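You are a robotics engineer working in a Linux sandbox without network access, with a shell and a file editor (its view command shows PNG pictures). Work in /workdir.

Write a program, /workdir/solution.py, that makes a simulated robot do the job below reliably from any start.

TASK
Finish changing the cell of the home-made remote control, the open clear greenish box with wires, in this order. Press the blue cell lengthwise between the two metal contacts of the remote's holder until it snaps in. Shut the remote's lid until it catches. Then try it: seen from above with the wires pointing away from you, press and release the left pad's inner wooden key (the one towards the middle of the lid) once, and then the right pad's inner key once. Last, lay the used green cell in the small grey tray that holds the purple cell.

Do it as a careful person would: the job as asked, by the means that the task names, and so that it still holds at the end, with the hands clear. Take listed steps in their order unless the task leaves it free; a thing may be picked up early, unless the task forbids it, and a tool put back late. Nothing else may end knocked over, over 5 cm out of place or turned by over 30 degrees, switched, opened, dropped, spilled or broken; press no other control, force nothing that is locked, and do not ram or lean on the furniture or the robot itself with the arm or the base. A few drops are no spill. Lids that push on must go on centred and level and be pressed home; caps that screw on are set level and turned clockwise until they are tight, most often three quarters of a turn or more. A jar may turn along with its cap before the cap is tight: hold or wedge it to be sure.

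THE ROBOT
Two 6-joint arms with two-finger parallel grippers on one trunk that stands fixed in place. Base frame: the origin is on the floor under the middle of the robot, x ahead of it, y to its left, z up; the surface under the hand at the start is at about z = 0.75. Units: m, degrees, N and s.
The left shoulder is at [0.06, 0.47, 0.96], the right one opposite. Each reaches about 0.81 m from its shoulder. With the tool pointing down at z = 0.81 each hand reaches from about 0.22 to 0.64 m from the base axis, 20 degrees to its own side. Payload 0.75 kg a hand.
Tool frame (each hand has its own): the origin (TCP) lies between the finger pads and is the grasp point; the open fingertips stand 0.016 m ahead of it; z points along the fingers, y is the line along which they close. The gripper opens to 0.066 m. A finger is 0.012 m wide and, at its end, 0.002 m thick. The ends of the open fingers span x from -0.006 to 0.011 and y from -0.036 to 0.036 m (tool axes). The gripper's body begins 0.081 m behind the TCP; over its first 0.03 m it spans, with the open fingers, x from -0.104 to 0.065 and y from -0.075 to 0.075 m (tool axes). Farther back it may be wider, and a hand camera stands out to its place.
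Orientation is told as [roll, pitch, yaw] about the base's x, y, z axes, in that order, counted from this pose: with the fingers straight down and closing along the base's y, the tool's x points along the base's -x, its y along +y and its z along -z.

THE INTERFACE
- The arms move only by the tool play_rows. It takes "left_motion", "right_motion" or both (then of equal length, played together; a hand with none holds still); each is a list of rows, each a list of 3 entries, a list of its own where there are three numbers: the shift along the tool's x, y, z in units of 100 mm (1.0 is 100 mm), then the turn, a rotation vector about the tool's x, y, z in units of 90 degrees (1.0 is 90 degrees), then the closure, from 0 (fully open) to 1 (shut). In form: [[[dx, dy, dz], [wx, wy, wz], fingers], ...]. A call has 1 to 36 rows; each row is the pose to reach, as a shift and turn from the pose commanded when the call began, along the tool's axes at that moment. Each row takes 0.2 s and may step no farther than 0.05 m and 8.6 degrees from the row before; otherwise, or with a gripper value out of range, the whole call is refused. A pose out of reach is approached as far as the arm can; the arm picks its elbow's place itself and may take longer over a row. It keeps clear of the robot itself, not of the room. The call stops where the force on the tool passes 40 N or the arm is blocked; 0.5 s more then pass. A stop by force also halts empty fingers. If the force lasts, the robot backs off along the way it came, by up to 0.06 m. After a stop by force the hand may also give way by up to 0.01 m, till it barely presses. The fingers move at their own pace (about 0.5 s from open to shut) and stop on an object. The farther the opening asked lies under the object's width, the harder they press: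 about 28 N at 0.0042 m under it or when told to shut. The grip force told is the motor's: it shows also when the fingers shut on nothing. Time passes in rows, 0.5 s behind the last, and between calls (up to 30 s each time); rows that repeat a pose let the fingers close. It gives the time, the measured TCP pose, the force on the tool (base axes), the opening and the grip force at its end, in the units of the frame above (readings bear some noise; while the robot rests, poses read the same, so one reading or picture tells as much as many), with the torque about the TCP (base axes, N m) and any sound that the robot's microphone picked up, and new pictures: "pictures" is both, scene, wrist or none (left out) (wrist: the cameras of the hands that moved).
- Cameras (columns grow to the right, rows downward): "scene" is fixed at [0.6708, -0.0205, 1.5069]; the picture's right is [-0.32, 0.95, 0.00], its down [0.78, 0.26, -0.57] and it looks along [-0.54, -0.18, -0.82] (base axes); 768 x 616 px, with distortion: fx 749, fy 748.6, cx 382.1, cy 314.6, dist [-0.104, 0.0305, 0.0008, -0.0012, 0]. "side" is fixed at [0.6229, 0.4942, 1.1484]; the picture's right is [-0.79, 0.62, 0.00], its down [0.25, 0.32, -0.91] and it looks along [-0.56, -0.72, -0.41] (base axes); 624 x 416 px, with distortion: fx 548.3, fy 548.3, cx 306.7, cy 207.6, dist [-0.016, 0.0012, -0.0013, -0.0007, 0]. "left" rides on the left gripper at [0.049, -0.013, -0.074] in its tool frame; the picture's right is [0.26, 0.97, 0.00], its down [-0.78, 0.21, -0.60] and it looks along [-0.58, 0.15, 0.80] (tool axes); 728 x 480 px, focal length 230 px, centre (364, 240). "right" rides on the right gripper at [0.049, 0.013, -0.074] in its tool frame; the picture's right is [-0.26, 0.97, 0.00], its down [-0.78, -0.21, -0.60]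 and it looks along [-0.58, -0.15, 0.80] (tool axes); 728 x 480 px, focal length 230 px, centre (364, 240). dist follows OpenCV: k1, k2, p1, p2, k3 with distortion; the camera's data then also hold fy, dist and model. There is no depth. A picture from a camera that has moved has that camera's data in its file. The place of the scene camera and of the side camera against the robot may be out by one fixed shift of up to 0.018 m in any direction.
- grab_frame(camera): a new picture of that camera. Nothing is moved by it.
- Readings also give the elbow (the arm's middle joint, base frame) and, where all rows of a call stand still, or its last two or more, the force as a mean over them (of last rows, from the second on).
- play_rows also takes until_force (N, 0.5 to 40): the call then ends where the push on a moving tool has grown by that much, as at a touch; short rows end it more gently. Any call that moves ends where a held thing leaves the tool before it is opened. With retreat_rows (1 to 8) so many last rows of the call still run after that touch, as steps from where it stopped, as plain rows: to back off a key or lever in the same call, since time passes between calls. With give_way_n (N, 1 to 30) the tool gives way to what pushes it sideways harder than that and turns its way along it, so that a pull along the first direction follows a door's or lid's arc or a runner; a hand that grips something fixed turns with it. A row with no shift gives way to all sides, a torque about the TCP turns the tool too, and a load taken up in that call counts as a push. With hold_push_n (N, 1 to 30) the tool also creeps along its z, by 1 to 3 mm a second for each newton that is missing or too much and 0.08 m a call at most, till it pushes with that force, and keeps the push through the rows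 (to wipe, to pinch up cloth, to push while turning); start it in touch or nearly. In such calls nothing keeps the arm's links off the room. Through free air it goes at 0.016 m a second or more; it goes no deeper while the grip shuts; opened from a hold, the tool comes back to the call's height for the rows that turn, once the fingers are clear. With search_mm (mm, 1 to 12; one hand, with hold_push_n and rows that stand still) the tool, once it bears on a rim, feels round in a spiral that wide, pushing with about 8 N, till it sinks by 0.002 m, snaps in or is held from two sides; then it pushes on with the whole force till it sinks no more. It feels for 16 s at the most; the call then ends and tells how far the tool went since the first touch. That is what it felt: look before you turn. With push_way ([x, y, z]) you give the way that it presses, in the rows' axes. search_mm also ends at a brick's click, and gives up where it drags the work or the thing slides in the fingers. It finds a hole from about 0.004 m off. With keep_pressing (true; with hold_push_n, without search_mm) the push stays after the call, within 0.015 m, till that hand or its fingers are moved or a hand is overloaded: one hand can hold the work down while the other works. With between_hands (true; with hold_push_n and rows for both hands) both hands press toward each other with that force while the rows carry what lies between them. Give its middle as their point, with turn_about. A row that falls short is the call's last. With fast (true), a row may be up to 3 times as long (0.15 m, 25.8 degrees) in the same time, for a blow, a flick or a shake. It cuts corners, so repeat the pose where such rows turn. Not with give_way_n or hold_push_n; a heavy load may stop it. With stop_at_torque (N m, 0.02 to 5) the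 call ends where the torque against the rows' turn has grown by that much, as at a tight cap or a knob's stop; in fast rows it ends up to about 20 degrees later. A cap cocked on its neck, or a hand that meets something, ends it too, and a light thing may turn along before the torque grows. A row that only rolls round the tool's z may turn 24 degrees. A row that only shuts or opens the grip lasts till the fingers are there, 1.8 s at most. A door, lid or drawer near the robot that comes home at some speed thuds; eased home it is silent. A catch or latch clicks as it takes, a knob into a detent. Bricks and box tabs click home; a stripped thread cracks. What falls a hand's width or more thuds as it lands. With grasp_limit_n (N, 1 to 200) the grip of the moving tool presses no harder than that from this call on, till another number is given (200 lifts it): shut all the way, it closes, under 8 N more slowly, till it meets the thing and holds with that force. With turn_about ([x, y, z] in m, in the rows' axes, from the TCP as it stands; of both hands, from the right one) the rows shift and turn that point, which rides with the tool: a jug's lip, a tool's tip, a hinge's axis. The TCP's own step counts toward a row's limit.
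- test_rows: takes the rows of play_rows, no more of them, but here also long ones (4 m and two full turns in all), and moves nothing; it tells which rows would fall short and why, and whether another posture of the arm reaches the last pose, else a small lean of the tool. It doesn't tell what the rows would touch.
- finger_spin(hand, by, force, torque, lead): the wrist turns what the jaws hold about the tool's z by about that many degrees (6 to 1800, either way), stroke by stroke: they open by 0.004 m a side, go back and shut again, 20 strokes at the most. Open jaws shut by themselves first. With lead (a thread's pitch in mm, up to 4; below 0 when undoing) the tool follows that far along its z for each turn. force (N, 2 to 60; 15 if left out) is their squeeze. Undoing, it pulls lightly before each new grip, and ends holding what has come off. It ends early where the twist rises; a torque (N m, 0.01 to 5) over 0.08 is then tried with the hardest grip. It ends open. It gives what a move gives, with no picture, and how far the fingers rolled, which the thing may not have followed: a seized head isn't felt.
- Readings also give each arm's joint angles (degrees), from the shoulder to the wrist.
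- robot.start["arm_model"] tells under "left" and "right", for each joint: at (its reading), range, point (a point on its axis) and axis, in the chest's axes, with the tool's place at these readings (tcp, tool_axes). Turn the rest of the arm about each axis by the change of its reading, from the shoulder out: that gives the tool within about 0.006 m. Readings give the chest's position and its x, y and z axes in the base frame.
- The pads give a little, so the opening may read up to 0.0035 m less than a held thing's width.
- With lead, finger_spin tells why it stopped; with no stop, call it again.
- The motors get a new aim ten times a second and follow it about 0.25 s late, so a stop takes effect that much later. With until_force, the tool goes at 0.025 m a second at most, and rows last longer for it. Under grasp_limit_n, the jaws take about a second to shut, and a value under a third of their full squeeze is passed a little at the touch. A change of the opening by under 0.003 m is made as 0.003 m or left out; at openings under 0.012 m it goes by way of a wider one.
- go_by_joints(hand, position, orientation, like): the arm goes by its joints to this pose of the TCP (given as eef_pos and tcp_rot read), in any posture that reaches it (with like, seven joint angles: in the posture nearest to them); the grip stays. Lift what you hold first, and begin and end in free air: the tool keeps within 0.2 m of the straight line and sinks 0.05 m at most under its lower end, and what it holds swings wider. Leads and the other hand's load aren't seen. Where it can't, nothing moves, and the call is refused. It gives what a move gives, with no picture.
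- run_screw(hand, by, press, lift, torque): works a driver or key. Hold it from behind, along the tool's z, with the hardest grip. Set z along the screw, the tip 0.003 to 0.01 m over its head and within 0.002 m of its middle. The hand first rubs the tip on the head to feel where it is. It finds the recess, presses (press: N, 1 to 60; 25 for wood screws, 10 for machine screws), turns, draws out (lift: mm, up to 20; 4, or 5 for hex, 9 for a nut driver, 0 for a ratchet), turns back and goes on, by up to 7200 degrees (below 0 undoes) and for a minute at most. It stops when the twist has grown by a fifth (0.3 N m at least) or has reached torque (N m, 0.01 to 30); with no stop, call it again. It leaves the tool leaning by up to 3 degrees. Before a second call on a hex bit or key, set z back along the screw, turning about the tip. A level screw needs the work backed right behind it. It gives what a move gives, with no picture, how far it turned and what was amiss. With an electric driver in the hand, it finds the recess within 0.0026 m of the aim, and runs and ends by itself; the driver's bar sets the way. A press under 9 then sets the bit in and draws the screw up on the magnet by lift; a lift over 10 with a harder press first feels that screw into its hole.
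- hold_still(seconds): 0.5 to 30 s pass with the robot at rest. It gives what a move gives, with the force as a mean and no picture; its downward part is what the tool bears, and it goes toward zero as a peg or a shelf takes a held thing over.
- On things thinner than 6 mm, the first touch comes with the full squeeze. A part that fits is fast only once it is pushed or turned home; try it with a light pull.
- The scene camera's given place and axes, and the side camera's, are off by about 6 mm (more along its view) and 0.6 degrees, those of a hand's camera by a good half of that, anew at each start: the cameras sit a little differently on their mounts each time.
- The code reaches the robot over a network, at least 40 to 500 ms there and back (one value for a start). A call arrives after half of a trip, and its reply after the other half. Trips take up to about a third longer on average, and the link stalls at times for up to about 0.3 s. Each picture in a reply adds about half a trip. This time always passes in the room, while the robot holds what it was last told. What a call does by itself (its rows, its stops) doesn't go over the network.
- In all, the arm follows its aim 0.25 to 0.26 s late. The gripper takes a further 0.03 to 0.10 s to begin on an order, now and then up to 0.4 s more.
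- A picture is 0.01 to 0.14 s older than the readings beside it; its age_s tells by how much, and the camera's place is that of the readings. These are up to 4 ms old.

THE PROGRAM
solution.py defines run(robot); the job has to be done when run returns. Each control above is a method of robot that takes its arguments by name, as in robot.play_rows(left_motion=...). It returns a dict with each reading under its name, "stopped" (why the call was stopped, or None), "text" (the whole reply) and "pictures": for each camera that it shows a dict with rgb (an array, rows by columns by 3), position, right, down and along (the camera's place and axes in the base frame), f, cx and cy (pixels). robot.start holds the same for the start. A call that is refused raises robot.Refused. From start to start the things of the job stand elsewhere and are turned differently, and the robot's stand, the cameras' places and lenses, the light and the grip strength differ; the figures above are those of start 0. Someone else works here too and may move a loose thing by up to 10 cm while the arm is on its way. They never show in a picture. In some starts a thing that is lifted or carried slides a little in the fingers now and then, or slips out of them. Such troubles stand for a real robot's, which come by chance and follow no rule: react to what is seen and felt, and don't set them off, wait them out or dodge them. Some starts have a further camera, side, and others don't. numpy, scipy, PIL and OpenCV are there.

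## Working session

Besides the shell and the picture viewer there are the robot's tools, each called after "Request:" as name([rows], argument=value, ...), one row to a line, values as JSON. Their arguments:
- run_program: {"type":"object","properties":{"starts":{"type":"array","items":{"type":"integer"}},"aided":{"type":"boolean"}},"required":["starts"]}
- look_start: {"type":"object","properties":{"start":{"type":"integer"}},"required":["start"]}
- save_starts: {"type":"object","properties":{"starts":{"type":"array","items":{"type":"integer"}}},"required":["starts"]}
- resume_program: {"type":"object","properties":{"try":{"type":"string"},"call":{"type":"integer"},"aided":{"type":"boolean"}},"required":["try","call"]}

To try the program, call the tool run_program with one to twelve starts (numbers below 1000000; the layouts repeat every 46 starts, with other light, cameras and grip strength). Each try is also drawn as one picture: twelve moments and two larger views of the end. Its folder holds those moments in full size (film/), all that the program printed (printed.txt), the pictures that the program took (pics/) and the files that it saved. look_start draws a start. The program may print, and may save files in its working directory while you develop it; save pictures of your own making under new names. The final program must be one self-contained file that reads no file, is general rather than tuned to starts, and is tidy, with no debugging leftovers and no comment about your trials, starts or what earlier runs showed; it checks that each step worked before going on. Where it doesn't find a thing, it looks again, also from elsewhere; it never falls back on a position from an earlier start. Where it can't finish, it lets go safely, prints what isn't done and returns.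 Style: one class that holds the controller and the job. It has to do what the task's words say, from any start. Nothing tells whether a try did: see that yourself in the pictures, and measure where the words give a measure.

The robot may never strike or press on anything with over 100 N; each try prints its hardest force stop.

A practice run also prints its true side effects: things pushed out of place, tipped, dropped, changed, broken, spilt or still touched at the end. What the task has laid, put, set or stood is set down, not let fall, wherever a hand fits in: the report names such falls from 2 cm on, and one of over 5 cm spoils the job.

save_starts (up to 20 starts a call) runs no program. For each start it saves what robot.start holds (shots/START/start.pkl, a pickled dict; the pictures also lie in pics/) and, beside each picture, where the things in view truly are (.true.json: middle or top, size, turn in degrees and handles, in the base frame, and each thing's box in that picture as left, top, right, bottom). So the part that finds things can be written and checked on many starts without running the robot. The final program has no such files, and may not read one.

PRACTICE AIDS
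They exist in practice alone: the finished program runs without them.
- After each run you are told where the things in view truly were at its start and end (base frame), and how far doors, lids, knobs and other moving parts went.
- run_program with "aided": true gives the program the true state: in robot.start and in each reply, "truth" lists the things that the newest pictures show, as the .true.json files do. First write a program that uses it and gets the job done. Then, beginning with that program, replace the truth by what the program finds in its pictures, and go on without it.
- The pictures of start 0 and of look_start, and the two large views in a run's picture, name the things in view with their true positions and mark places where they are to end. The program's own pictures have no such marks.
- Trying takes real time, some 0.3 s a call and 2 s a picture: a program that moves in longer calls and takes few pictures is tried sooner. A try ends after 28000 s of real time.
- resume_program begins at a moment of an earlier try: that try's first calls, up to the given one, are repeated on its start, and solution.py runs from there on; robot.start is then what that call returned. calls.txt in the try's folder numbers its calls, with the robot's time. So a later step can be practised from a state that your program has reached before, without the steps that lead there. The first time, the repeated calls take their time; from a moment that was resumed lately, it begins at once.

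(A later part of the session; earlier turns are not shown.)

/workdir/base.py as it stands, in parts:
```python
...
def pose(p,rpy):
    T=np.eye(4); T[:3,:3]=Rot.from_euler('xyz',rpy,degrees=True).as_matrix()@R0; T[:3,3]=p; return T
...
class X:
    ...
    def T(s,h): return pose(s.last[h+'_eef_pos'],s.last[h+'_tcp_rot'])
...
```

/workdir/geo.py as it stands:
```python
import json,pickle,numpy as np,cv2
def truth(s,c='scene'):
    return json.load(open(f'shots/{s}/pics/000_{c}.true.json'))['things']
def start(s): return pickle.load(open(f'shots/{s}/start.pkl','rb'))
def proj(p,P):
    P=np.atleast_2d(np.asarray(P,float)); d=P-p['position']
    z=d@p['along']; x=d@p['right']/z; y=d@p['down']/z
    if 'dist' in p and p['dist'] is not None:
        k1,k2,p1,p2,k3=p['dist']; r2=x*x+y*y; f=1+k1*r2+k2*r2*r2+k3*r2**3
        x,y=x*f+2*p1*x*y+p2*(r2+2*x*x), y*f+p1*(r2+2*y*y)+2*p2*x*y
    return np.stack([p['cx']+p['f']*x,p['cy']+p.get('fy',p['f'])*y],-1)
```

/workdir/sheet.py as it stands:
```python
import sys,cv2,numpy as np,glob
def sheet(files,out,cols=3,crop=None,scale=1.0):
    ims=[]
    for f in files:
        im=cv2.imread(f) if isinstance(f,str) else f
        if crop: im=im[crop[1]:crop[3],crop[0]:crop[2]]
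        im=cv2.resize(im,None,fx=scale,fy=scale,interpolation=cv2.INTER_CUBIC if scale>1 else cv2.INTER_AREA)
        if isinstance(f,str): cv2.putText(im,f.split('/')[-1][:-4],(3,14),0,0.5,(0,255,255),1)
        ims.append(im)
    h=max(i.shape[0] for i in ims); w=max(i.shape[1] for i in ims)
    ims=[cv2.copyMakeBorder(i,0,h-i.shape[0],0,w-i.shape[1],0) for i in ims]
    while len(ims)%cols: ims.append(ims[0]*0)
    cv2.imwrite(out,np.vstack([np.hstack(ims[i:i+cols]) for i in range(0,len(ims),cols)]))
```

View /workdir/v/a.png

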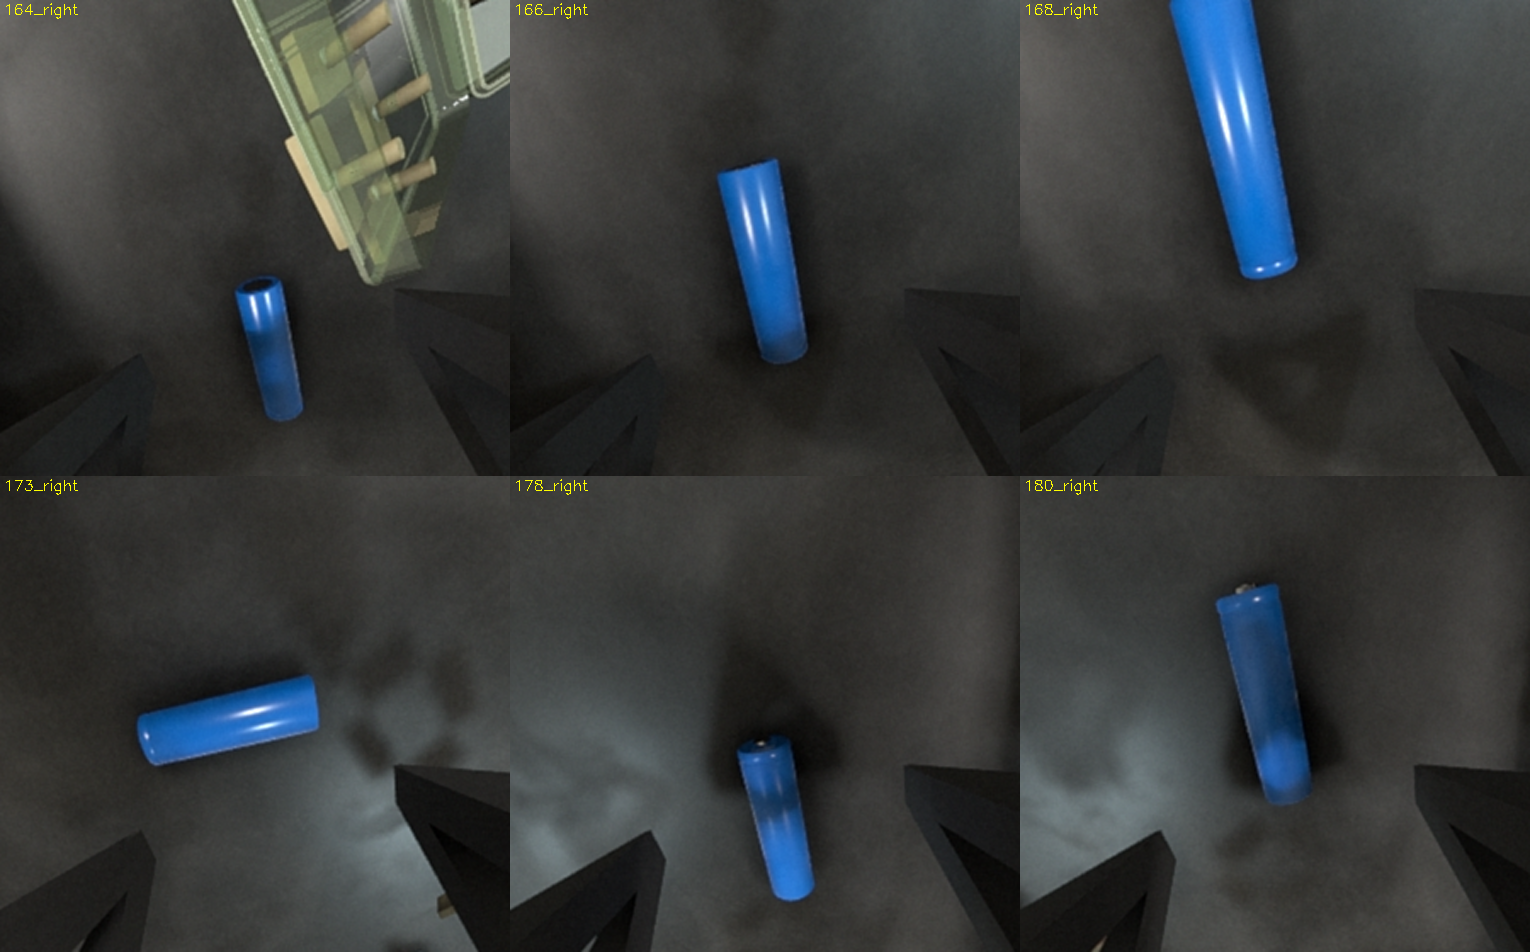

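```bash
cd /workdir
cat > keys.py <<'E'
from geo import *
from scipy.spatial.transform import Rotation as Rot
import collections
np.set_printoptions(precision=2,suppress=True)
D=collections.defaultdict(list)
for s in range(40):
    tt=truth(s); rc=[t for t in tt if t['name']=='remote control'][0]; lid=[t for t in tt if t['name']=='remote control lid'][0]
    if rc['centre'][2]>0.7605: continue
    y=np.radians(rc['yaw']); R=Rot.from_euler('z',y).as_matrix(); c=np.array(rc['centre'])-[0,0,0.0]; c[2]=0.75
    D['pivot'].append(R.T@(np.array(lid['pivot'])-c))
    piv=np.array([0,-0.0378,0.014])
    L=Rot.from_euler('x',lid['now'],degrees=True).as_matrix()
    D['handle'].append(L.T@(R.T@(np.array(lid['handles'][0])-c)-piv)+piv)
    for t in tt:
        if 'key' in t['name'] or 'lid' in t['name']:
            D[t['name']].append(L.T@(R.T@(np.array(t['centre'])-c)-piv)+piv)
for k,v in D.items(): print(k,len(v),np.mean(v,0)*1e3,np.std(v,0)*1e3)
E
python3 keys.py
cat > red.py <<'E'
import pickle,glob,json,cv2,numpy as np
def load(f):
    p={k:(np.array(v) if isinstance(v,list) else v) for k,v in json.load(open(f[:-4]+'.json')).items()}
    p['rgb']=cv2.imread(f)[:,:,::-1].copy(); return p
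if __name__=='__main__':
    p=load('runs/003_start0/pics/012_right.png'); im=p['rgb']
    for n,(u,v) in dict(btn=(240+741/4,356/4),wire=(240+500/4,302/4),floor=(240+400/4,220/4),rail=(240+400/4,125/4),teal=(240+450/4,455/4),sw=(240+680/4,255/4),rim=(240+150/4,420/4),wall=(240+600/4,550/4),foil=(240+600/4,130/4),table=(240+50/4,450/4)).items(): print(n,im[int(v),int(u)])
E
python3 red.py
```

```text
pivot 36 [ -0.91 -37.74  14.  ] [0.46 0.37 0.  ]
handle 36 [ 2.1  33.99 20.07] [0.59 0.15 0.28]
remote control lid 36 [-0.85 -1.82 20.12] [0.53 0.16 0.28]
left pad inner key 36 [-18.4    4.65  25.27] [0.52 0.18 0.23]
right pad inner key 36 [22.06  6.73 24.92] [0.57 0.21 0.32]
left pad forward key 26 [-31.88  19.41  24.82] [0.42 0.18 0.31]
left pad outer key 21 [-46.27   6.72  24.88] [0.61 0.2  0.34]
left pad reverse key 14 [-32.31  -7.14  24.92] [0.59 0.17 0.3 ]
right pad forward key 25 [34.75 20.54 24.8 ] [0.52 0.17 0.32]
right pad outer key 22 [46.74  5.75 25.16] [0.47 0.2  0.39]
right pad reverse key 13 [34.   -7.11 24.98] [0.32 0.2  0.35]
btn [210  85  78]
wire [134  82  78]
floor [145 155 144]
rail [178 166 129]
teal [45 76 80]
sw [53 52 53]
rim [123 129 112]
wall [89 98 81]
foil [169 170 167]
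table [60 61 58]
```

```bash
cd /workdir; cat > ba.py <<'E'
from red import *
from scipy.spatial.transform import Rotation as Rot
from scipy.optimize import least_squares
import itertools
np.set_printoptions(precision=2,suppress=True,linewidth=160)
B=np.array([[34,-7,13],[45,5.75,13],[22,6.7,13],[34.75,20.5,13],[-32.3,-7.1,13],[-18.4,4.65,13],[-45,6.7,13],[-32,19.4,13]])*1e-3
def blobs(im):
    f=im.astype(np.float32); r=(f[...,0]-np.maximum(f[...,1],f[...,2]))
    g=cv2.GaussianBlur(r,(0,0),1.2)
    mx=(g==cv2.dilate(g,np.ones((7,7))))&(g>55)
    out=[]
    for v,u in zip(*np.nonzero(mx)):
        m=(r>0.6*r[max(v-1,0):v+2,max(u-1,0):u+2].max()).astype(np.uint8)
        n,l=cv2.connectedComponents(m); c=l==l[v,u]
        if c.sum()>140: continue
        c2=cv2.dilate(c.astype(np.uint8),np.ones((3,3)))>0
        w=np.clip(r-15,0,None)*c2; ys,xs=np.mgrid[:r.shape[0],:r.shape[1]]
        cu,cv_=(w*xs).sum()/w.sum(),(w*ys).sum()/w.sum()
        yy,xx=np.nonzero(c)
        ev=np.linalg.eigvalsh(np.cov(xx,yy)+0.1*np.eye(2)) if len(xx)>2 else [1,1]
        if ev[1]/ev[0]>5: continue
        if all(np.hypot(cu-a,cv_-b)>2 for a,b,_ in out): out.append((cu,cv_,g[v,u]))
    return np.array(out).reshape(-1,3)
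def camT(p):
    T=np.eye(4); T[:3,:3]=Rot.from_matrix(np.array([p['right'],p['down'],p['along']]).T).as_matrix(); T[:3,3]=p['position']; return T
W=np.eye(4); W[:3,:3]=Rot.from_euler('z',-70.7,degrees=True).as_matrix(); W[:3,3]=[0.376,-0.056,0.75]
def pr(x,P):
    Q=Rot.from_rotvec(x[:3]).apply(P)+x[3:]; return Q[:,:2]/Q[:,2:]*229.7+[363.5,239.5]
def T2x(T): return np.r_[Rot.from_matrix(T[:3,:3]).as_rotvec(),T[:3,3]]
def x2T(x):
    T=np.eye(4); T[:3,:3]=Rot.from_rotvec(x[:3]).as_matrix(); T[:3,3]=x[3:]; return T
if __name__=='__main__':
    fs=sorted(glob.glob('runs/003_start0/pics/*_right.png'))[1:]+sorted(glob.glob('runs/004_start0/pics/*_right.png'))[1:13]
    V=[]
    for f in fs:
        p=load(f); d=blobs(p['rgb']); x0=T2x(np.linalg.inv(camT(p))@W); u=pr(x0,B)
        best=(0,)
        for i in range(8):
            for k in range(len(d)):
                for j in range(i):
                    for l in range(len(d)):
                        if k==l: continue
                        a=complex(*(u[i]-u[j])); b=complex(*(d[k,:2]-d[l,:2])); s=b/a
                        if abs(s-1)>0.22 or np.linalg.norm(d[k,:2]-u[i])>130: continue
                        w=(u[:,0]+1j*u[:,1]-complex(*u[i]))*s+complex(*d[k,:2])
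                        dd=np.abs(w[:,None]-(d[:,0]+1j*d[:,1])[None]); sc=np.abs(u[0]-u[4]).max()/66
                        m=dd.min(1)/sc; q=np.exp(-m**2/8).sum()
                        if q>best[0]: best=(q,[(a,dd[a].argmin()) for a in range(8) if m[a]<3.5])
        if best[0]>3.0 and len(best[1])>=4:
            V.append((f,x0,[a for a,b in best[1]],d[[b for a,b in best[1]],:2]))
        print(f,len(d),round(best[0],1),[a for a,b in best[1]] if best[0] else '')
    def res(z):
        P=z[:24].reshape(8,3); r=[(P[:,:2]-B[:,:2]).ravel()/0.003,(P[:,2]-B[:,2])/0.002]
        for i,(f,x0,ids,uv) in enumerate(V):
            x=z[24+6*i:30+6*i]; r+= [((pr(x,P[ids])-uv)/0.3).ravel(),Rot.from_matrix(x2T(x)[:3,:3]@x2T(x0)[:3,:3].T).as_rotvec()/0.1]
        return np.concatenate(r)
    z=np.r_[B.ravel(),np.concatenate([v[1] for v in V])]
    z=least_squares(res,z,x_scale='jac').x; z=least_squares(res,z,loss='soft_l1',x_scale='jac').x
    P=z[:24].reshape(8,3); print(P*1e3)
    out={}
    for i,(f,x0,ids,uv) in enumerate(V):
        x=z[24+6*i:30+6*i]; out[f]=x2T(x); E=camT(load(f))@x2T(x)@np.linalg.inv(W)
        print(f[5:8],f[-13:-10],np.linalg.norm(pr(x,P[ids])-uv,axis=1),np.degrees(T2x(E)[:3]),((E@W)[:3,3]-W[:3,3])*1e3)
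    pickle.dump((P,out),open('ba.pkl','wb'))
E
python3 ba.py | tail -42
```

```text
runs/003_start0/pics/070_right.png 5 2.1 [1, 6]
runs/004_start0/pics/011_right.png 7 5.5 [0, 1, 2, 4, 5, 6]
runs/004_start0/pics/025_right.png 9 7.4 [0, 1, 2, 3, 4, 5, 6, 7]
runs/004_start0/pics/037_right.png 8 7.5 [0, 1, 2, 3, 4, 5, 6, 7]
runs/004_start0/pics/051_right.png 7 6.4 [0, 1, 2, 4, 5, 6, 7]
runs/004_start0/pics/063_right.png 8 7.4 [0, 1, 2, 3, 4, 5, 6, 7]
runs/004_start0/pics/077_right.png 9 7.4 [0, 1, 2, 3, 4, 5, 6, 7]
runs/004_start0/pics/089_right.png 7 6.5 [0, 1, 2, 4, 5, 6, 7]
runs/004_start0/pics/103_right.png 9 7.4 [0, 1, 2, 3, 4, 5, 6, 7]
runs/004_start0/pics/115_right.png 8 7.4 [0, 1, 2, 3, 4, 5, 6, 7]
runs/004_start0/pics/129_right.png 8 7.4 [0, 1, 2, 3, 4, 5, 6, 7]
runs/004_start0/pics/141_right.png 9 7.4 [0, 1, 2, 3, 4, 5, 6, 7]
runs/004_start0/pics/155_right.png 8 7.5 [0, 1, 2, 3, 4, 5, 6, 7]
[[ 34.25  -6.97  11.36]
 [ 43.55   5.69  12.28]
 [ 22.48   6.37  12.53]
 [ 35.47  20.12  12.01]
 [-32.55  -7.27  14.51]
 [-18.61   5.16  13.57]
 [-44.85   7.05  14.31]
 [-31.8   19.46  13.44]]
003 012 [0.21 0.14 0.16 0.08 0.08 0.1  0.05 0.15] [ 1.45  1.43 -0.14] [-6.28  0.41  1.69]
003 015 [0.03 0.04 0.05 0.05 0.07] [-0.47  0.92 -0.46] [-9.12 -5.36 -0.23]
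003 019 [0.5  0.19 0.19 0.14 0.08] [-2.37  0.85 -1.  ] [-7.14 -6.27  0.02]
003 022 [0.16 0.38 0.04 0.84 0.19 3.57] [10.75 -9.97 -1.05] [-2.64 -4.25 -1.69]
003 029 [0.04 0.08 0.18 0.17] [ 0.19 -0.06 -0.49] [-4.38 -6.92 -0.64]
003 032 [0.8  0.27 0.2  0.17 0.13 0.23] [ 3.84 -3.21 -0.33] [-7.44 -9.84 -1.12]
003 036 [0.11 0.08 0.08 0.09 0.08 0.04] [1.12 3.75 0.42] [-6.38 -6.29  0.53]
003 046 [0.08 0.01 0.16 0.05 0.05] [ 2.95  0.21 -0.71] [ 4.61 -9.97  0.41]
003 050 [0.1  0.19 0.   0.12] [-0.37 -0.02 -0.25] [11.99 -6.78  3.39]
004 011 [0.11 0.05 0.06 0.04 0.09 0.07] [0.63 3.47 0.16] [-9.18 -0.02  0.18]
004 025 [0.22 0.1  0.09 0.06 0.04 0.08 0.11 0.11] [ 1.91 -0.03 -0.29] [-7.39  1.83  1.61]
004 037 [0.42 0.13 0.1  0.04 0.2  0.07 0.03 0.12] [ 1.09  1.91 -0.23] [-6.79  0.77  1.43]
004 051 [0.26 0.16 0.07 0.13 0.11 0.12 0.11] [ 1.99  1.29 -0.01] [-8.03  0.93  0.74]
004 063 [0.16 0.03 0.04 0.24 0.03 0.03 0.01 0.07] [ 1.72  1.51 -0.1 ] [-7.26  0.68  0.96]
004 077 [0.18 0.12 0.1  0.07 0.05 0.08 0.05 0.11] [1.88 0.66 0.08] [-8.69  1.41  0.99]
004 089 [0.27 0.15 0.08 0.03 0.02 0.07 0.09] [1.92 1.15 0.06] [-7.75  1.16  1.24]
004 103 [0.31 0.13 0.09 0.07 0.04 0.09 0.07 0.11] [ 1.61  0.75 -0.26] [-7.82  0.85  0.98]
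004 115 [0.33 0.18 0.06 0.06 0.05 0.12 0.09 0.1 ] [ 1.48  0.69 -0.2 ] [-7.72  0.88  0.93]
004 129 [0.23 0.11 0.13 0.01 0.05 0.11 0.06 0.13] [ 1.74  1.19 -0.12] [-7.64  0.97  1.18]
004 141 [0.29 0.11 0.07 0.12 0.08 0.11 0.06 0.03] [ 2.04  1.35 -0.08] [-8.11  1.21  1.27]
004 155 [0.04 0.01 0.08 0.02 0.02 0.08 0.03 0.06] [ 1.72  0.62 -0.16] [-7.87  0.85  0.68]
```

```bash
cd /workdir; cat > ortho.py <<'E'
from ba import *
from sheet import sheet
def ortho(p,T,z,k=12,X=56,Y=42,grid=True):
    xs,ys=np.meshgrid(np.arange(-X*k,X*k)/k,-np.arange(-Y*k,Y*k)/k)
    P=np.stack([xs,ys,0*xs+z],-1)*1e-3; Q=P@T[:3,:3].T+T[:3,3]
    u=(Q[...,:2]/Q[...,2:]*p['f']+[p['cx']-.5,p['cy']-.5]).astype(np.float32)
    im=cv2.remap(p['rgb'][:,:,::-1].copy(),u[...,0],u[...,1],cv2.INTER_CUBIC)
    if grid:
        for x in range(-50,51,10):
            cv2.putText(im,str(x),((x+X)*k-10,12),0,0.45,(0,255,255),1)
            for y in range(-40,41,10):
                cv2.drawMarker(im,((x+X)*k,(Y-y)*k),(0,255,255),cv2.MARKER_CROSS,7,1)
        for y in range(-40,41,10): cv2.putText(im,str(y),(0,(Y-y)*k+5),0,0.45,(0,255,255),1)
    return im
if __name__=='__main__':
    P,out=pickle.load(open('ba.pkl','rb')); d='runs/003_start0/pics/'
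    ims=[ortho(load(d+n+'_right.png'),out[d+n+'_right.png'],12,k=9) for n in ['012','036','019','046']]
    for n in ['012','036','019','046']: print(np.linalg.inv(out[d+n+'_right.png'])[:3,3])
    sheet(ims,'v/a.png',2)
E
python3 ortho.py
```

```text
[-0.02 -0.01  0.18]
[-0.03 -0.04  0.19]
[ 0.05 -0.01  0.16]
[-0.04  0.01  0.12]
```

View /workdir/v/a.png

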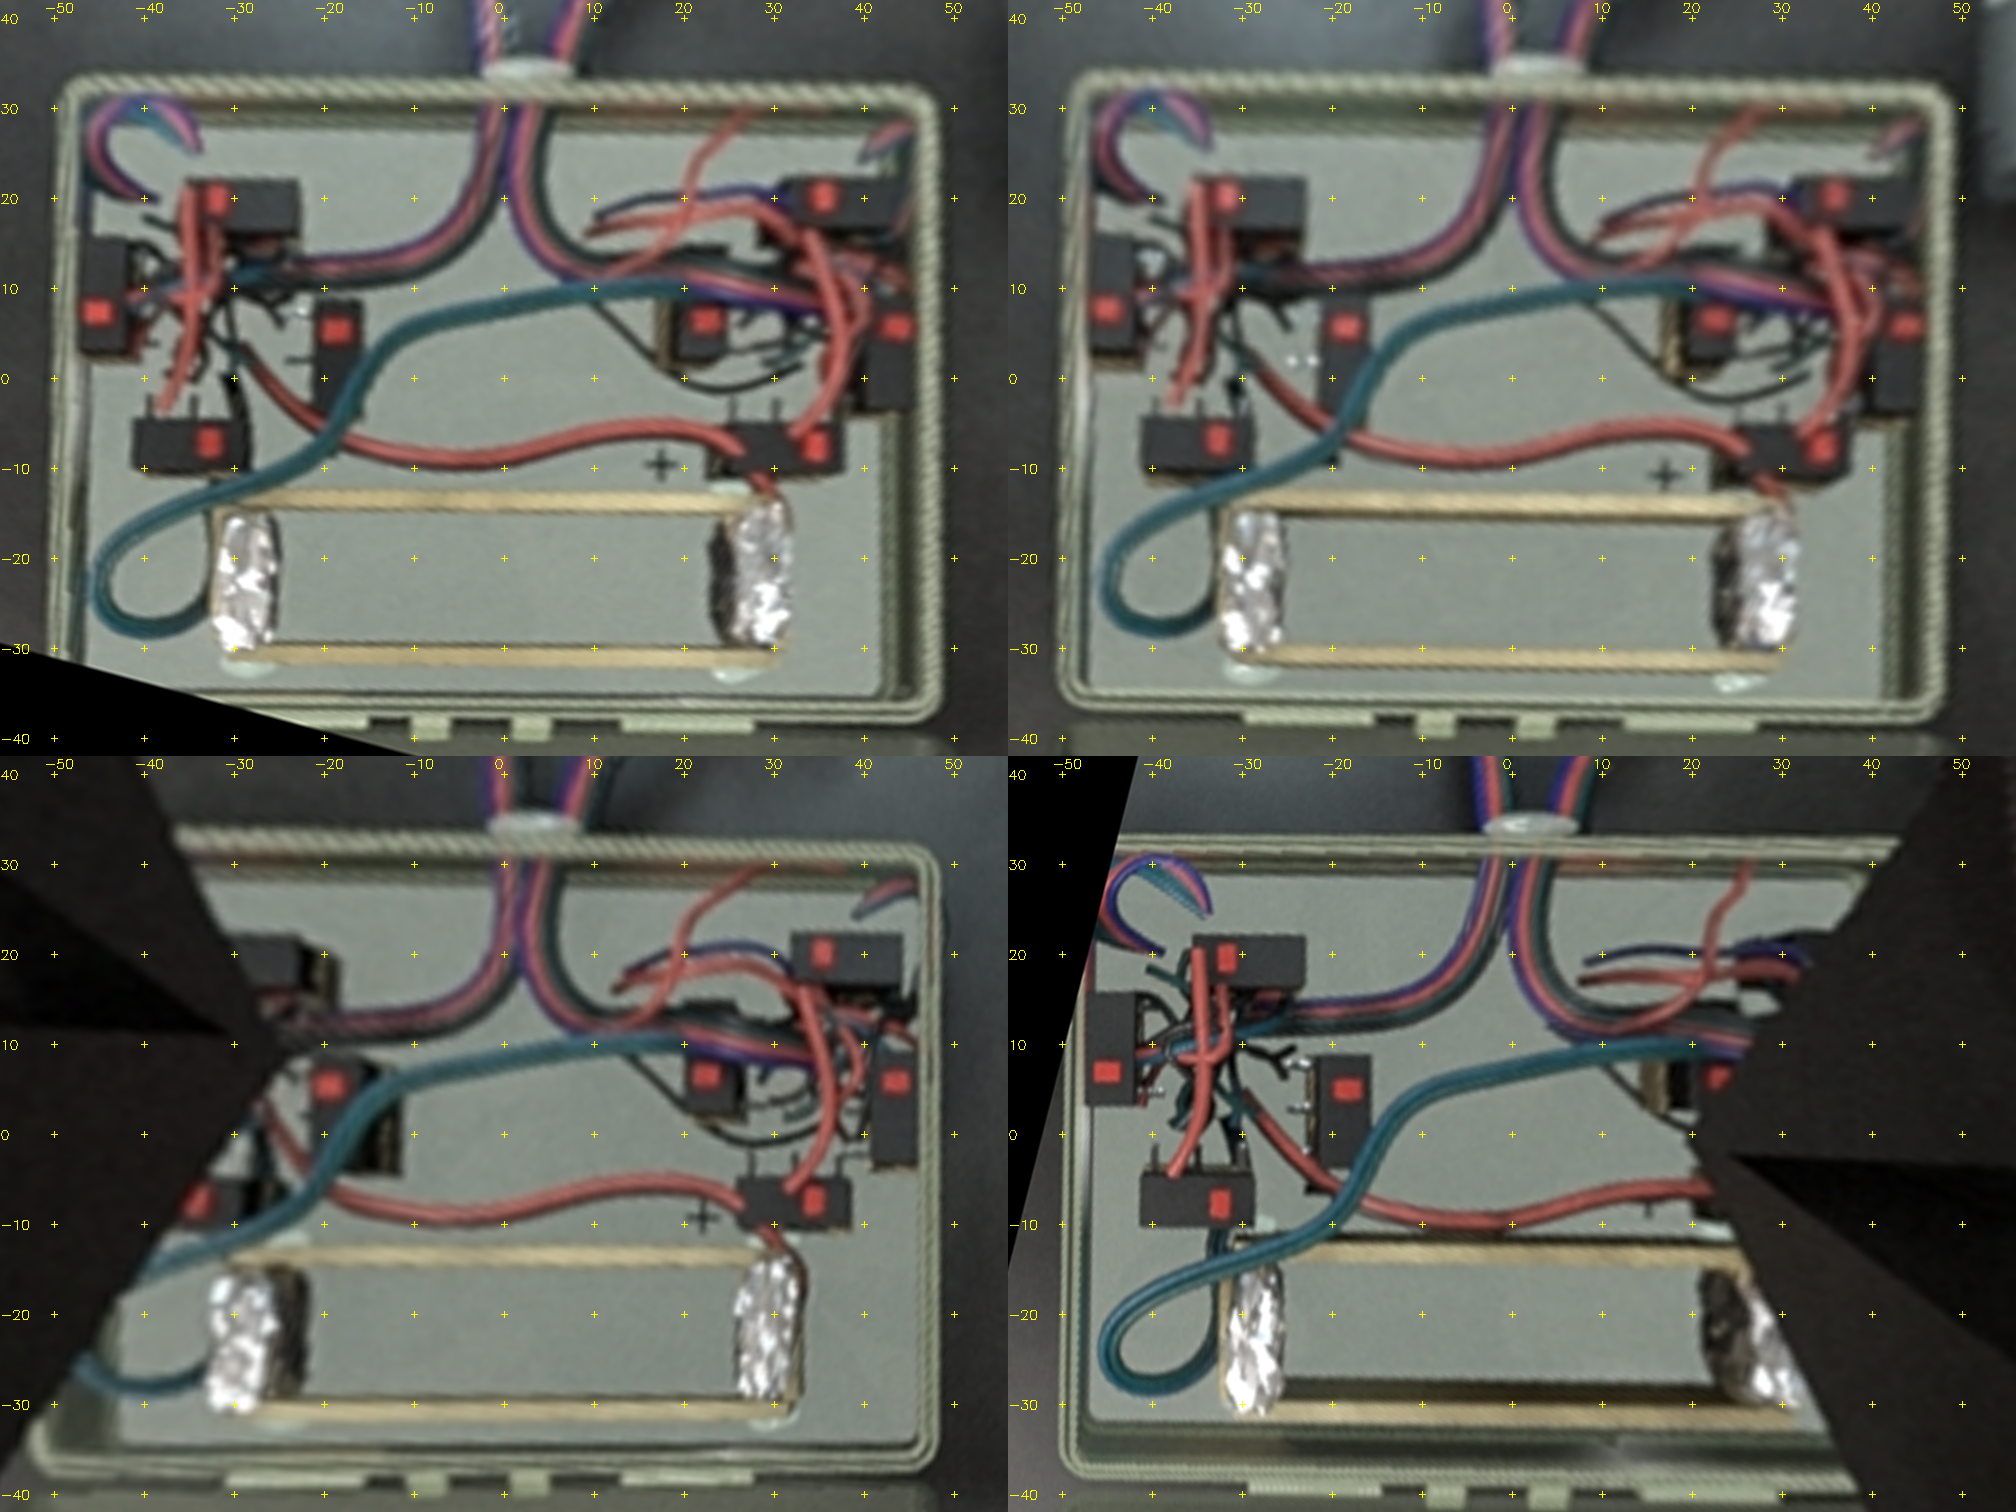

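```bash
cd /workdir; cat > vis.py <<'E'
import cv2
import numpy as np
from scipy.spatial.transform import Rotation

def rigid(shift=(0, 0, 0), turn=(0, 0, 0)):
    """A 4x4 pose from a shift and a rotation vector (radians)."""
    pose = np.eye(4)
    pose[:3, :3] = cv2.Rodrigues(np.array(turn, float))[0]
    pose[:3, 3] = shift
    return pose

def carry(pose, points):
    return np.asarray(points, float) @ pose[:3, :3].T + pose[:3, 3]

def rotvec(pose):
    return Rotation.from_matrix(pose[:3, :3]).as_rotvec()

inv = np.linalg.inv

def blur(image, sigma):
    return cv2.GaussianBlur(image, (0, 0), sigma)

class View:
    def __init__(self, shot):
        self.rgb = np.asarray(shot['rgb'])[..., :3].astype(np.float32)
        self.pose = rigid(shot['position'])
        self.pose[:3, :3] = Rotation.from_matrix(np.array([shot['right'], shot['down'], shot['along']]).T).as_matrix()
        self.focal = np.array([shot['f'], shot.get('fy') or shot['f']])
        self.centre = np.array([shot['cx'], shot['cy']]) - 0.5
        self.dist = shot.get('dist')
        self.free = np.ones(self.rgb.shape[:2], np.float32)

    def bend(self, xy):
        if self.dist is None:
            return xy
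        k1, k2, p1, p2, k3 = self.dist
        x, y = xy[..., 0], xy[..., 1]
        r2 = np.minimum(x * x + y * y, 1.5)
        radial = 1 + r2 * (k1 + r2 * (k2 + r2 * k3))
        return np.stack([x * radial + 2 * p1 * x * y + p2 * (r2 + 2 * x * x),
                         y * radial + p1 * (r2 + 2 * y * y) + 2 * p2 * x * y], -1)

    def pixels(self, points):
        """Pixels of points given in the camera's frame."""
        return self.bend(points[..., :2] / np.maximum(points[..., 2:], 0.005)) * self.focal + self.centre

    def rays(self, pixels):
        seen = (np.asarray(pixels, float) - self.centre) / self.focal
        xy = seen
        for _ in range(0 if self.dist is None else 5):
            xy = xy + seen - self.bend(xy)
        return np.concatenate([xy, np.ones_like(xy[..., :1])], -1)

def features(rgb):
    total = rgb.sum(-1) + 60
    return np.stack([0.5 * np.log(total), 4 * (rgb[..., 0] - rgb[..., 1]) / total,
                     2 * (rgb[..., 0] + rgb[..., 1] - 2 * rgb[..., 2]) / total], -1).astype(np.float32)

class Model:
    """Coloured faces and wires, drawn in order of height (mm in, m inside)."""
    def __init__(self, boxes, wires, outline):
        parts = []
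        for x0, x1, y0, y1, z0, z1, top, side in boxes:
            ring = [(x0, y0), (x1, y0), (x1, y1), (x0, y1)]
            parts.append((z1, z1, [(x, y, z1) for x, y in ring], 0, top))
            for a, b in zip(ring, ring[1:] + ring[:1]) if side else ():
                parts.append((z0 + 0.01*z1, (z0 + z1) / 2, [(*a, z0), (*b, z0), (*b, z1), (*a, z1)], 0, side))
        for width, colour, points in wires:
            points = np.array(points, float).reshape(-1, 3)
            for _ in range(2):
                a, b = points[:-1], points[1:]
                points = np.vstack([points[:1], np.stack([.75 * a + .25 * b, .25 * a + .75 * b], 1).reshape(-1, 3)[1:-1], points[-1:]])
            for a, b in zip(points, points[1:]):
                z = (a[2] + b[2]) / 2
                parts.append((z + width / 2, z, [a, b, b, a], width, colour))
        parts.sort(key=lambda part: part[0])
        self.height = np.array([part[1] for part in parts]) / 1000
        self.corners = np.array([part[2] for part in parts], float) / 1000
        self.width = np.array([part[3] for part in parts]) / 1000
        self.colour = [tuple(map(float, part[4])) for part in parts]
        x0, x1, y0, y1, z1 = outline
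        self.hull = np.array([(x, y, z) for x in (x0, x1) for y in (y0, y1) for z in (0, z1)]) / 1000

    def draw(self, view, place, origin, size, scale, fine=3):
        """Colours, heights and mask of the model at place (camera frame) in a window of the picture."""
        def window(points):
            return ((view.pixels(points) - origin + 0.5 / scale) * scale * fine - 0.5)
        corners = carry(place, self.corners)
        along = corners[:, 1] - corners[:, 0]
        across = np.cross(along, corners[:, 0])
        across *= (self.width / 2 / (np.linalg.norm(across, axis=1) + 1e-12))[:, None]
        along *= (self.width / 8 / (np.linalg.norm(along, axis=1) + 1e-12))[:, None]
        corners += across[:, None] * np.array([1, 1, -1, -1])[:, None] + along[:, None] * np.array([-1, 1, 1, -1])[:, None]
        quads = np.rint(np.clip(window(corners), -2e4, 2e4) * 16).astype(np.int32)
        canvas = np.empty((size[1] * fine, size[0] * fine, 4), np.float32)
        canvas[:] = (*TABLE, 0)
        for quad, colour, height in zip(quads, self.colour, self.height):
            cv2.fillConvexPoly(canvas, quad, (*colour, height), 8, 4)
        canvas = cv2.resize(canvas, tuple(size), interpolation=cv2.INTER_AREA)
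        mask = np.zeros(canvas.shape[:2], np.float32)
        cv2.fillConvexPoly(mask, cv2.convexHull(np.rint(np.clip(window(carry(place, self.hull)), -2e4, 2e4) / fine).astype(np.int32)), 1)
        return canvas[..., :3], canvas[..., 3], mask

TABLE = (58, 58, 56)

def band(image, mask, sigma):
    m = mask[..., None]
    return sum(sign * blur(image * m, s) / (blur(mask, s)[..., None] + 1e-3) for sign, s in ((1, sigma), (-1, 4 * sigma)))

def cut(view, model, place, grain, margin=6):
    """The window of the picture round the model, resampled to about grain metres a pixel."""
    hull = carry(place, model.hull)
    scale = min(1.0, hull[:, 2].mean() / view.focal[0] / grain)
    pixels = view.pixels(hull)
    low = np.maximum(pixels.min(0) - margin / scale, 0).round()
    high = np.minimum(pixels.max(0) + margin / scale, view.rgb.shape[1::-1])
    size = ((high - low) * scale).astype(int)
    if scale <= 0 or size.min() < 12:
        return None
    warp = np.array([[1 / scale, 0, low[0]], [0, 1 / scale, low[1]]])
    rgb = view.rgb if scale > 0.9 else blur(view.rgb, 0.45 / scale)
    rgb, free = (cv2.warpAffine(a, warp, tuple(size), flags=cv2.INTER_LINEAR | cv2.WARP_INVERSE_MAP) for a in (rgb, view.free))
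    return low, size, scale, features(rgb), (free > 0.99).astype(np.float32)

def align(view, model, place, grains=(0.002, 0.001, 0.0005), prior=None, steps=6):
    """Refines the model's place in the camera's frame; gives it with the correlation reached."""
    score = 0.0
    for grain in grains:
        win = cut(view, model, place, grain)
        if win is None:
            return place, 0.0
        low, size, scale, real, free = win
        rays = view.rays(np.stack(np.meshgrid(np.arange(size[0]), np.arange(size[1])), -1) / scale + low)
        for _ in range(steps):
            rgb, height, mask = model.draw(view, place, low, size, scale)
            mask *= free
            use = mask > 0
            if use.sum() < 100:
                return place, 0.0
            made = band(features(blur(rgb, 0.6)), mask, 0.9)
            seen = band(real, mask, 0.9)
            gain = np.sqrt((seen[use] ** 2).sum(0) / ((made[use] ** 2).sum(0) + 1e-9)).clip(0.4, 1.5)
            made *= gain
            both = (made + seen) / 2
            gx, gy = (np.gradient(made, axis=a)[use] for a in (1, 0))
            ray = rays[use]
            depth = (cv2.dilate(height, np.ones((3, 3)))[use] + place[:3, 2] @ place[:3, 3]) / (ray @ place[:3, 2])
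            slope = np.stack([gx, gy, -gx * ray[:, :1] - gy * ray[:, 1:2]], -1) * (view.focal[0] * scale / depth)[:, None, None]
            slope = slope @ place[:3, :3]
            points = carry(inv(place), ray * depth[:, None])
            jac = np.concatenate([slope, np.cross(points[:, None], slope)], -1)
            error = (made - seen)[use]
            miss = (error ** 2).sum(1)
            weight = 1 / (1 + miss / (4 * np.median(miss) + 1e-9))
            weight *= cv2.erode(mask, np.ones((3, 3)))[use]
            wj = (jac * weight[:, None, None]).reshape(-1, 6)
            noise = 12 * miss.mean()
            H = wj.T @ jac.reshape(-1, 6) / noise
            g = wj.T @ error.ravel() / noise
            if prior is not None:
                offset = inv(place) @ prior[0]
                stiff = 1 / np.asarray(prior[1]) ** 2
                H, g = H + np.diag(stiff), g + stiff * np.r_[offset[:3, 3], rotvec(offset)]
            step = 1.3 * np.linalg.solve(H + 1e-3 * np.eye(6), g)
            place = place @ rigid(step[:3], step[3:])
            score = float((made[use] * seen[use]).sum() / np.sqrt((made[use] ** 2).sum() * (seen[use] ** 2).sum() + 1e-12))
            if np.abs(step * [1, 1, 1, .04, .04, .04]).max() < grain / 25:
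                break
    return place, score
E
cat > m0.py <<'E'
COL=dict(FLOOR=(145,155,144),WALL=(89,98,81),RIM=(150,158,135),SW=(53,52,53),SWS=(35,33,30),BTN=(215,70,65),WOOD=(185,168,125),WOODS=(60,55,40),FOIL=(185,183,185),FOILS=(70,68,65),
 RED=(185,85,80),TEAL=(45,85,92),PURPLE=(70,50,120),DARK=(42,52,52),HINGE=(175,190,160))
BOX=[[-50,48.5,-37.5,33.2,0,0.5,'WALL',None],[-47.5,46,-35,30.5,0,1.5,'FLOOR',None],
[-50,-47.7,-37,33,2,14,'RIM','WALL'],[46.2,48.5,-37,33,2,14,'RIM','WALL'],[-49.5,48,-37.5,-35.2,2,14,'RIM','WALL'],[-49.5,48,30.9,33.2,2,14,'RIM','WALL'],
[-41.3,-28.6,-10.3,-4.4,2,11.5,'SW','SWS'],[-21.3,-15.8,-4.2,8.7,2,11.5,'SW','SWS'],[-47.3,-41.8,3,15.8,2,11.5,'SW','SWS'],[-35.5,-23,16.5,22.3,2,11.5,'SW','SWS'],
[25.5,38.2,-10.3,-4.6,2,11.5,'SW','SWS'],[19.7,25.3,2.5,15,2,11.5,'SW','SWS'],[40.8,46.3,-3.5,9,2,11.5,'SW','SWS'],[31.5,44,17,22.5,2,11.5,'SW','SWS'],
[-31,31,-14.5,-12.4,2,11.5,'WOOD','WOODS'],[-31,31,-31.7,-29.7,2,11.5,'WOOD','WOODS'],[-33,-31.5,-29,-14,2,11.5,'WOOD','WOODS'],
[-31.7,-25.5,-30,-14.3,2,13,'FOIL','FOILS'],[25.5,31.8,-30,-14.3,2,13,'FOIL','FOILS'],
[-30,-15,-39,-37.5,0,14.2,'HINGE',None],[-10.3,-6.3,-40,-37.5,0,14.2,'HINGE',None],[1,5,-40,-37.5,0,14.2,'HINGE',None],[13,27.5,-39,-37.5,0,14.2,'HINGE',None],
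[-41,-30,3,14,0,4,'DARK',None],[29,41,2,16,0,4,'DARK',None],[-2,7,33.3,35.3,0,13,'HINGE',None]]
for (x,y),(a,b) in zip([(34.25,-7),(43.6,5.7),(22.5,6.4),(35.5,20.1),(-32.5,-7.3),(-18.6,5.2),(-44.9,7),(-31.8,19.5)],[(1.1,1.55),(1.55,1.1),(1.55,1.1),(1.1,1.55)]+[(1.1,1.55),(1.55,1.1),(1.55,1.1),(1.1,1.55)]):
    BOX.append([x-a,x+a,y-b,y+b,0,12.7,'BTN',None])
WIRE=[[2.8,'TEAL',[-33,-25,6,-38,-28.5,8,-45,-26,10,-45.5,-19,12,-35,-13.5,13,-21,-9.5,13,-16,0,13,-12,6,13,5,9.5,12,21,10,13]],
[2.2,'RED',[-29,3.7,8,-22,-6,9,-5,-10,11,8,-7,11,20,-4.6,11,26.5,-8,11]],
[4.4,'DARK',[-1,33,9,-1,20,8,-8,12,7,-30,11.3,7]],[1.3,'RED',[-1.3,33,11,-1.3,20,10,-8,12.5,9,-25,12.3,9]],[1.1,'PURPLE',[-2.7,33,11,-2.7,21,10,-8.5,14,9,-23,13.5,9]],
[4.4,'DARK',[3.5,33,9,2.5,17,8,9,12,8,22,11.5,11.7,35,9.5,11.7]],[1.3,'RED',[2.7,33,11,1.7,17,10,8.5,11.3,10,22,11,13.5,35,8.8,13.5]],[1.1,'PURPLE',[1.4,33,11,0.4,17,10,8,10.3,10]],[1.2,'PURPLE',[20,9.7,13.5,35,7.5,13.5]],
[2.0,'RED',[-35,21,13,-34.8,10,14,-35,2,14,-38,-3.5,12]],[1.3,'RED',[-32,17,11,-32,8,12,-38,9,11]],
[2.0,'RED',[32.5,-6,13,37,0,14,36.7,10,14,34,16,14]],[1.8,'RED',[33,16,11,28,19.5,10,18,18,8,10,16.3,6]],[1.3,'RED',[12,12,10,19,15,11,21.5,24,11,27,30,9]],
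[1.2,'PURPLE',[10,18,5,17,20.7,6,31,21,8]],[2.4,'PURPLE',[-39,20,6,-45,23,8,-45,30,11,-38,31,10,-34,25,6]],[1.0,'DARK',[10,8,4,22,-3,4,33,1,4]],[1.5,'RED',[37,15,10,41,9,11,38,3,11]]]
E
cat > t1.py <<'E'
from vis import *
import m0,pickle,time
from red import load
from sheet import sheet
def build(COL,BOX,WIRE):
    return Model([b[:6]+[COL[b[6]],COL.get(b[7])] for b in BOX],[(w[0],COL[w[1]],w[2]) for w in WIRE],(-51,49.5,-40,35,14))
def fingermask(v):
    pass
def pair(v,M,T,k=3):
    low,size,scale,real,free=cut(v,M,T,0.0002)
    rgb,h,m=M.draw(v,T,low,size,scale); l=low.astype(int)
    im=np.hstack([v.rgb[l[1]:l[1]+size[1],l[0]:l[0]+size[0]],blur(rgb,0.6)])[...,::-1].clip(0,255).astype(np.uint8)
    return cv2.resize(im,None,fx=900/im.shape[1],fy=900/im.shape[1],interpolation=cv2.INTER_CUBIC)
if __name__=='__main__':
    np.set_printoptions(precision=2,suppress=True)
    M=build(m0.COL,m0.BOX,m0.WIRE); P,out=pickle.load(open('ba.pkl','rb')); ims=[]
    W=rigid([0.376,-0.056,0.75],[0,0,np.radians(-70.7)])
    for f,T in out.items():
        v=View(load(f)); 
        if '003_' in f[:9]: cv2.fillPoly(v.free,[np.array([[367,185],[560,230],[728,480],[0,480],[180,270]])],0)
        t=time.time(); T2,s=align(v,M,T); E=v.pose@T2@inv(W)
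        print(f[5:8],f[-13:-10],round(s,3),round(time.time()-t,2),np.degrees(rotvec(E)),((E@W)[:3,3]-W[:3,3])*1e3)
        if f[-13:-10] in('012','046'): ims.append(pair(v,M,T2))
    sheet(ims,'v/a.png',1)
E
python3 t1.py
```

```text
003 012 0.784 0.11 [ 2.81  2.74 -0.23] [-6.57  0.6   1.66]
003 015 0.756 0.08 [-0.94  2.89 -0.71] [-9.51 -5.31  0.15]
003 019 0.72 0.11 [-1.56  3.08 -1.04] [-7.51 -5.89 -0.13]
003 022 0.702 0.15 [ 0.21  3.49 -0.82] [-5.97 -6.44  0.02]
003 029 0.705 0.09 [ 1.8   3.22 -0.45] [-5.1  -6.7  -1.17]
003 032 0.76 0.08 [-0.28  3.2  -0.3 ] [ -8.93 -10.7    0.22]
003 036 0.805 0.13 [ 2.07  2.17 -0.03] [-6.   -6.04  0.09]
003 046 0.565 0.2 [ 3.31  1.66 -0.86] [  4.08 -10.24   1.1 ]
003 050 0.51 0.18 [ 3.88  1.29 -0.54] [11.39 -6.15  2.48]
004 011 0.813 0.09 [ 2.02  2.2  -0.19] [-8.87  0.35  0.07]
004 025 0.79 0.12 [ 1.42  2.39 -0.4 ] [-7.98  1.76  2.17]
004 037 0.798 0.11 [ 1.69  2.29 -0.46] [-6.87  0.98  1.34]
004 051 0.806 0.1 [ 1.99  2.17 -0.33] [-8.29  0.93  1.03]
004 063 0.8 0.08 [ 1.4   2.36 -0.54] [-7.5   0.74  1.06]
004 077 0.811 0.08 [ 2.94  2.55 -0.04] [-9.19  1.5   1.73]
004 089 0.81 0.09 [ 2.12  2.17 -0.23] [-8.03  1.19  1.34]
004 103 0.801 0.08 [ 1.94  2.46 -0.39] [-8.23  0.95  1.15]
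004 115 0.809 0.08 [ 1.65  2.35 -0.4 ] [-8.1   0.97  1.26]
004 129 0.809 0.11 [ 2.25  2.38 -0.28] [-7.93  1.11  1.38]
004 141 0.805 0.09 [ 1.92  2.23 -0.41] [-8.37  1.25  1.24]
004 155 0.809 0.08 [ 1.64  2.2  -0.38] [-8.24  0.88  0.87]
```

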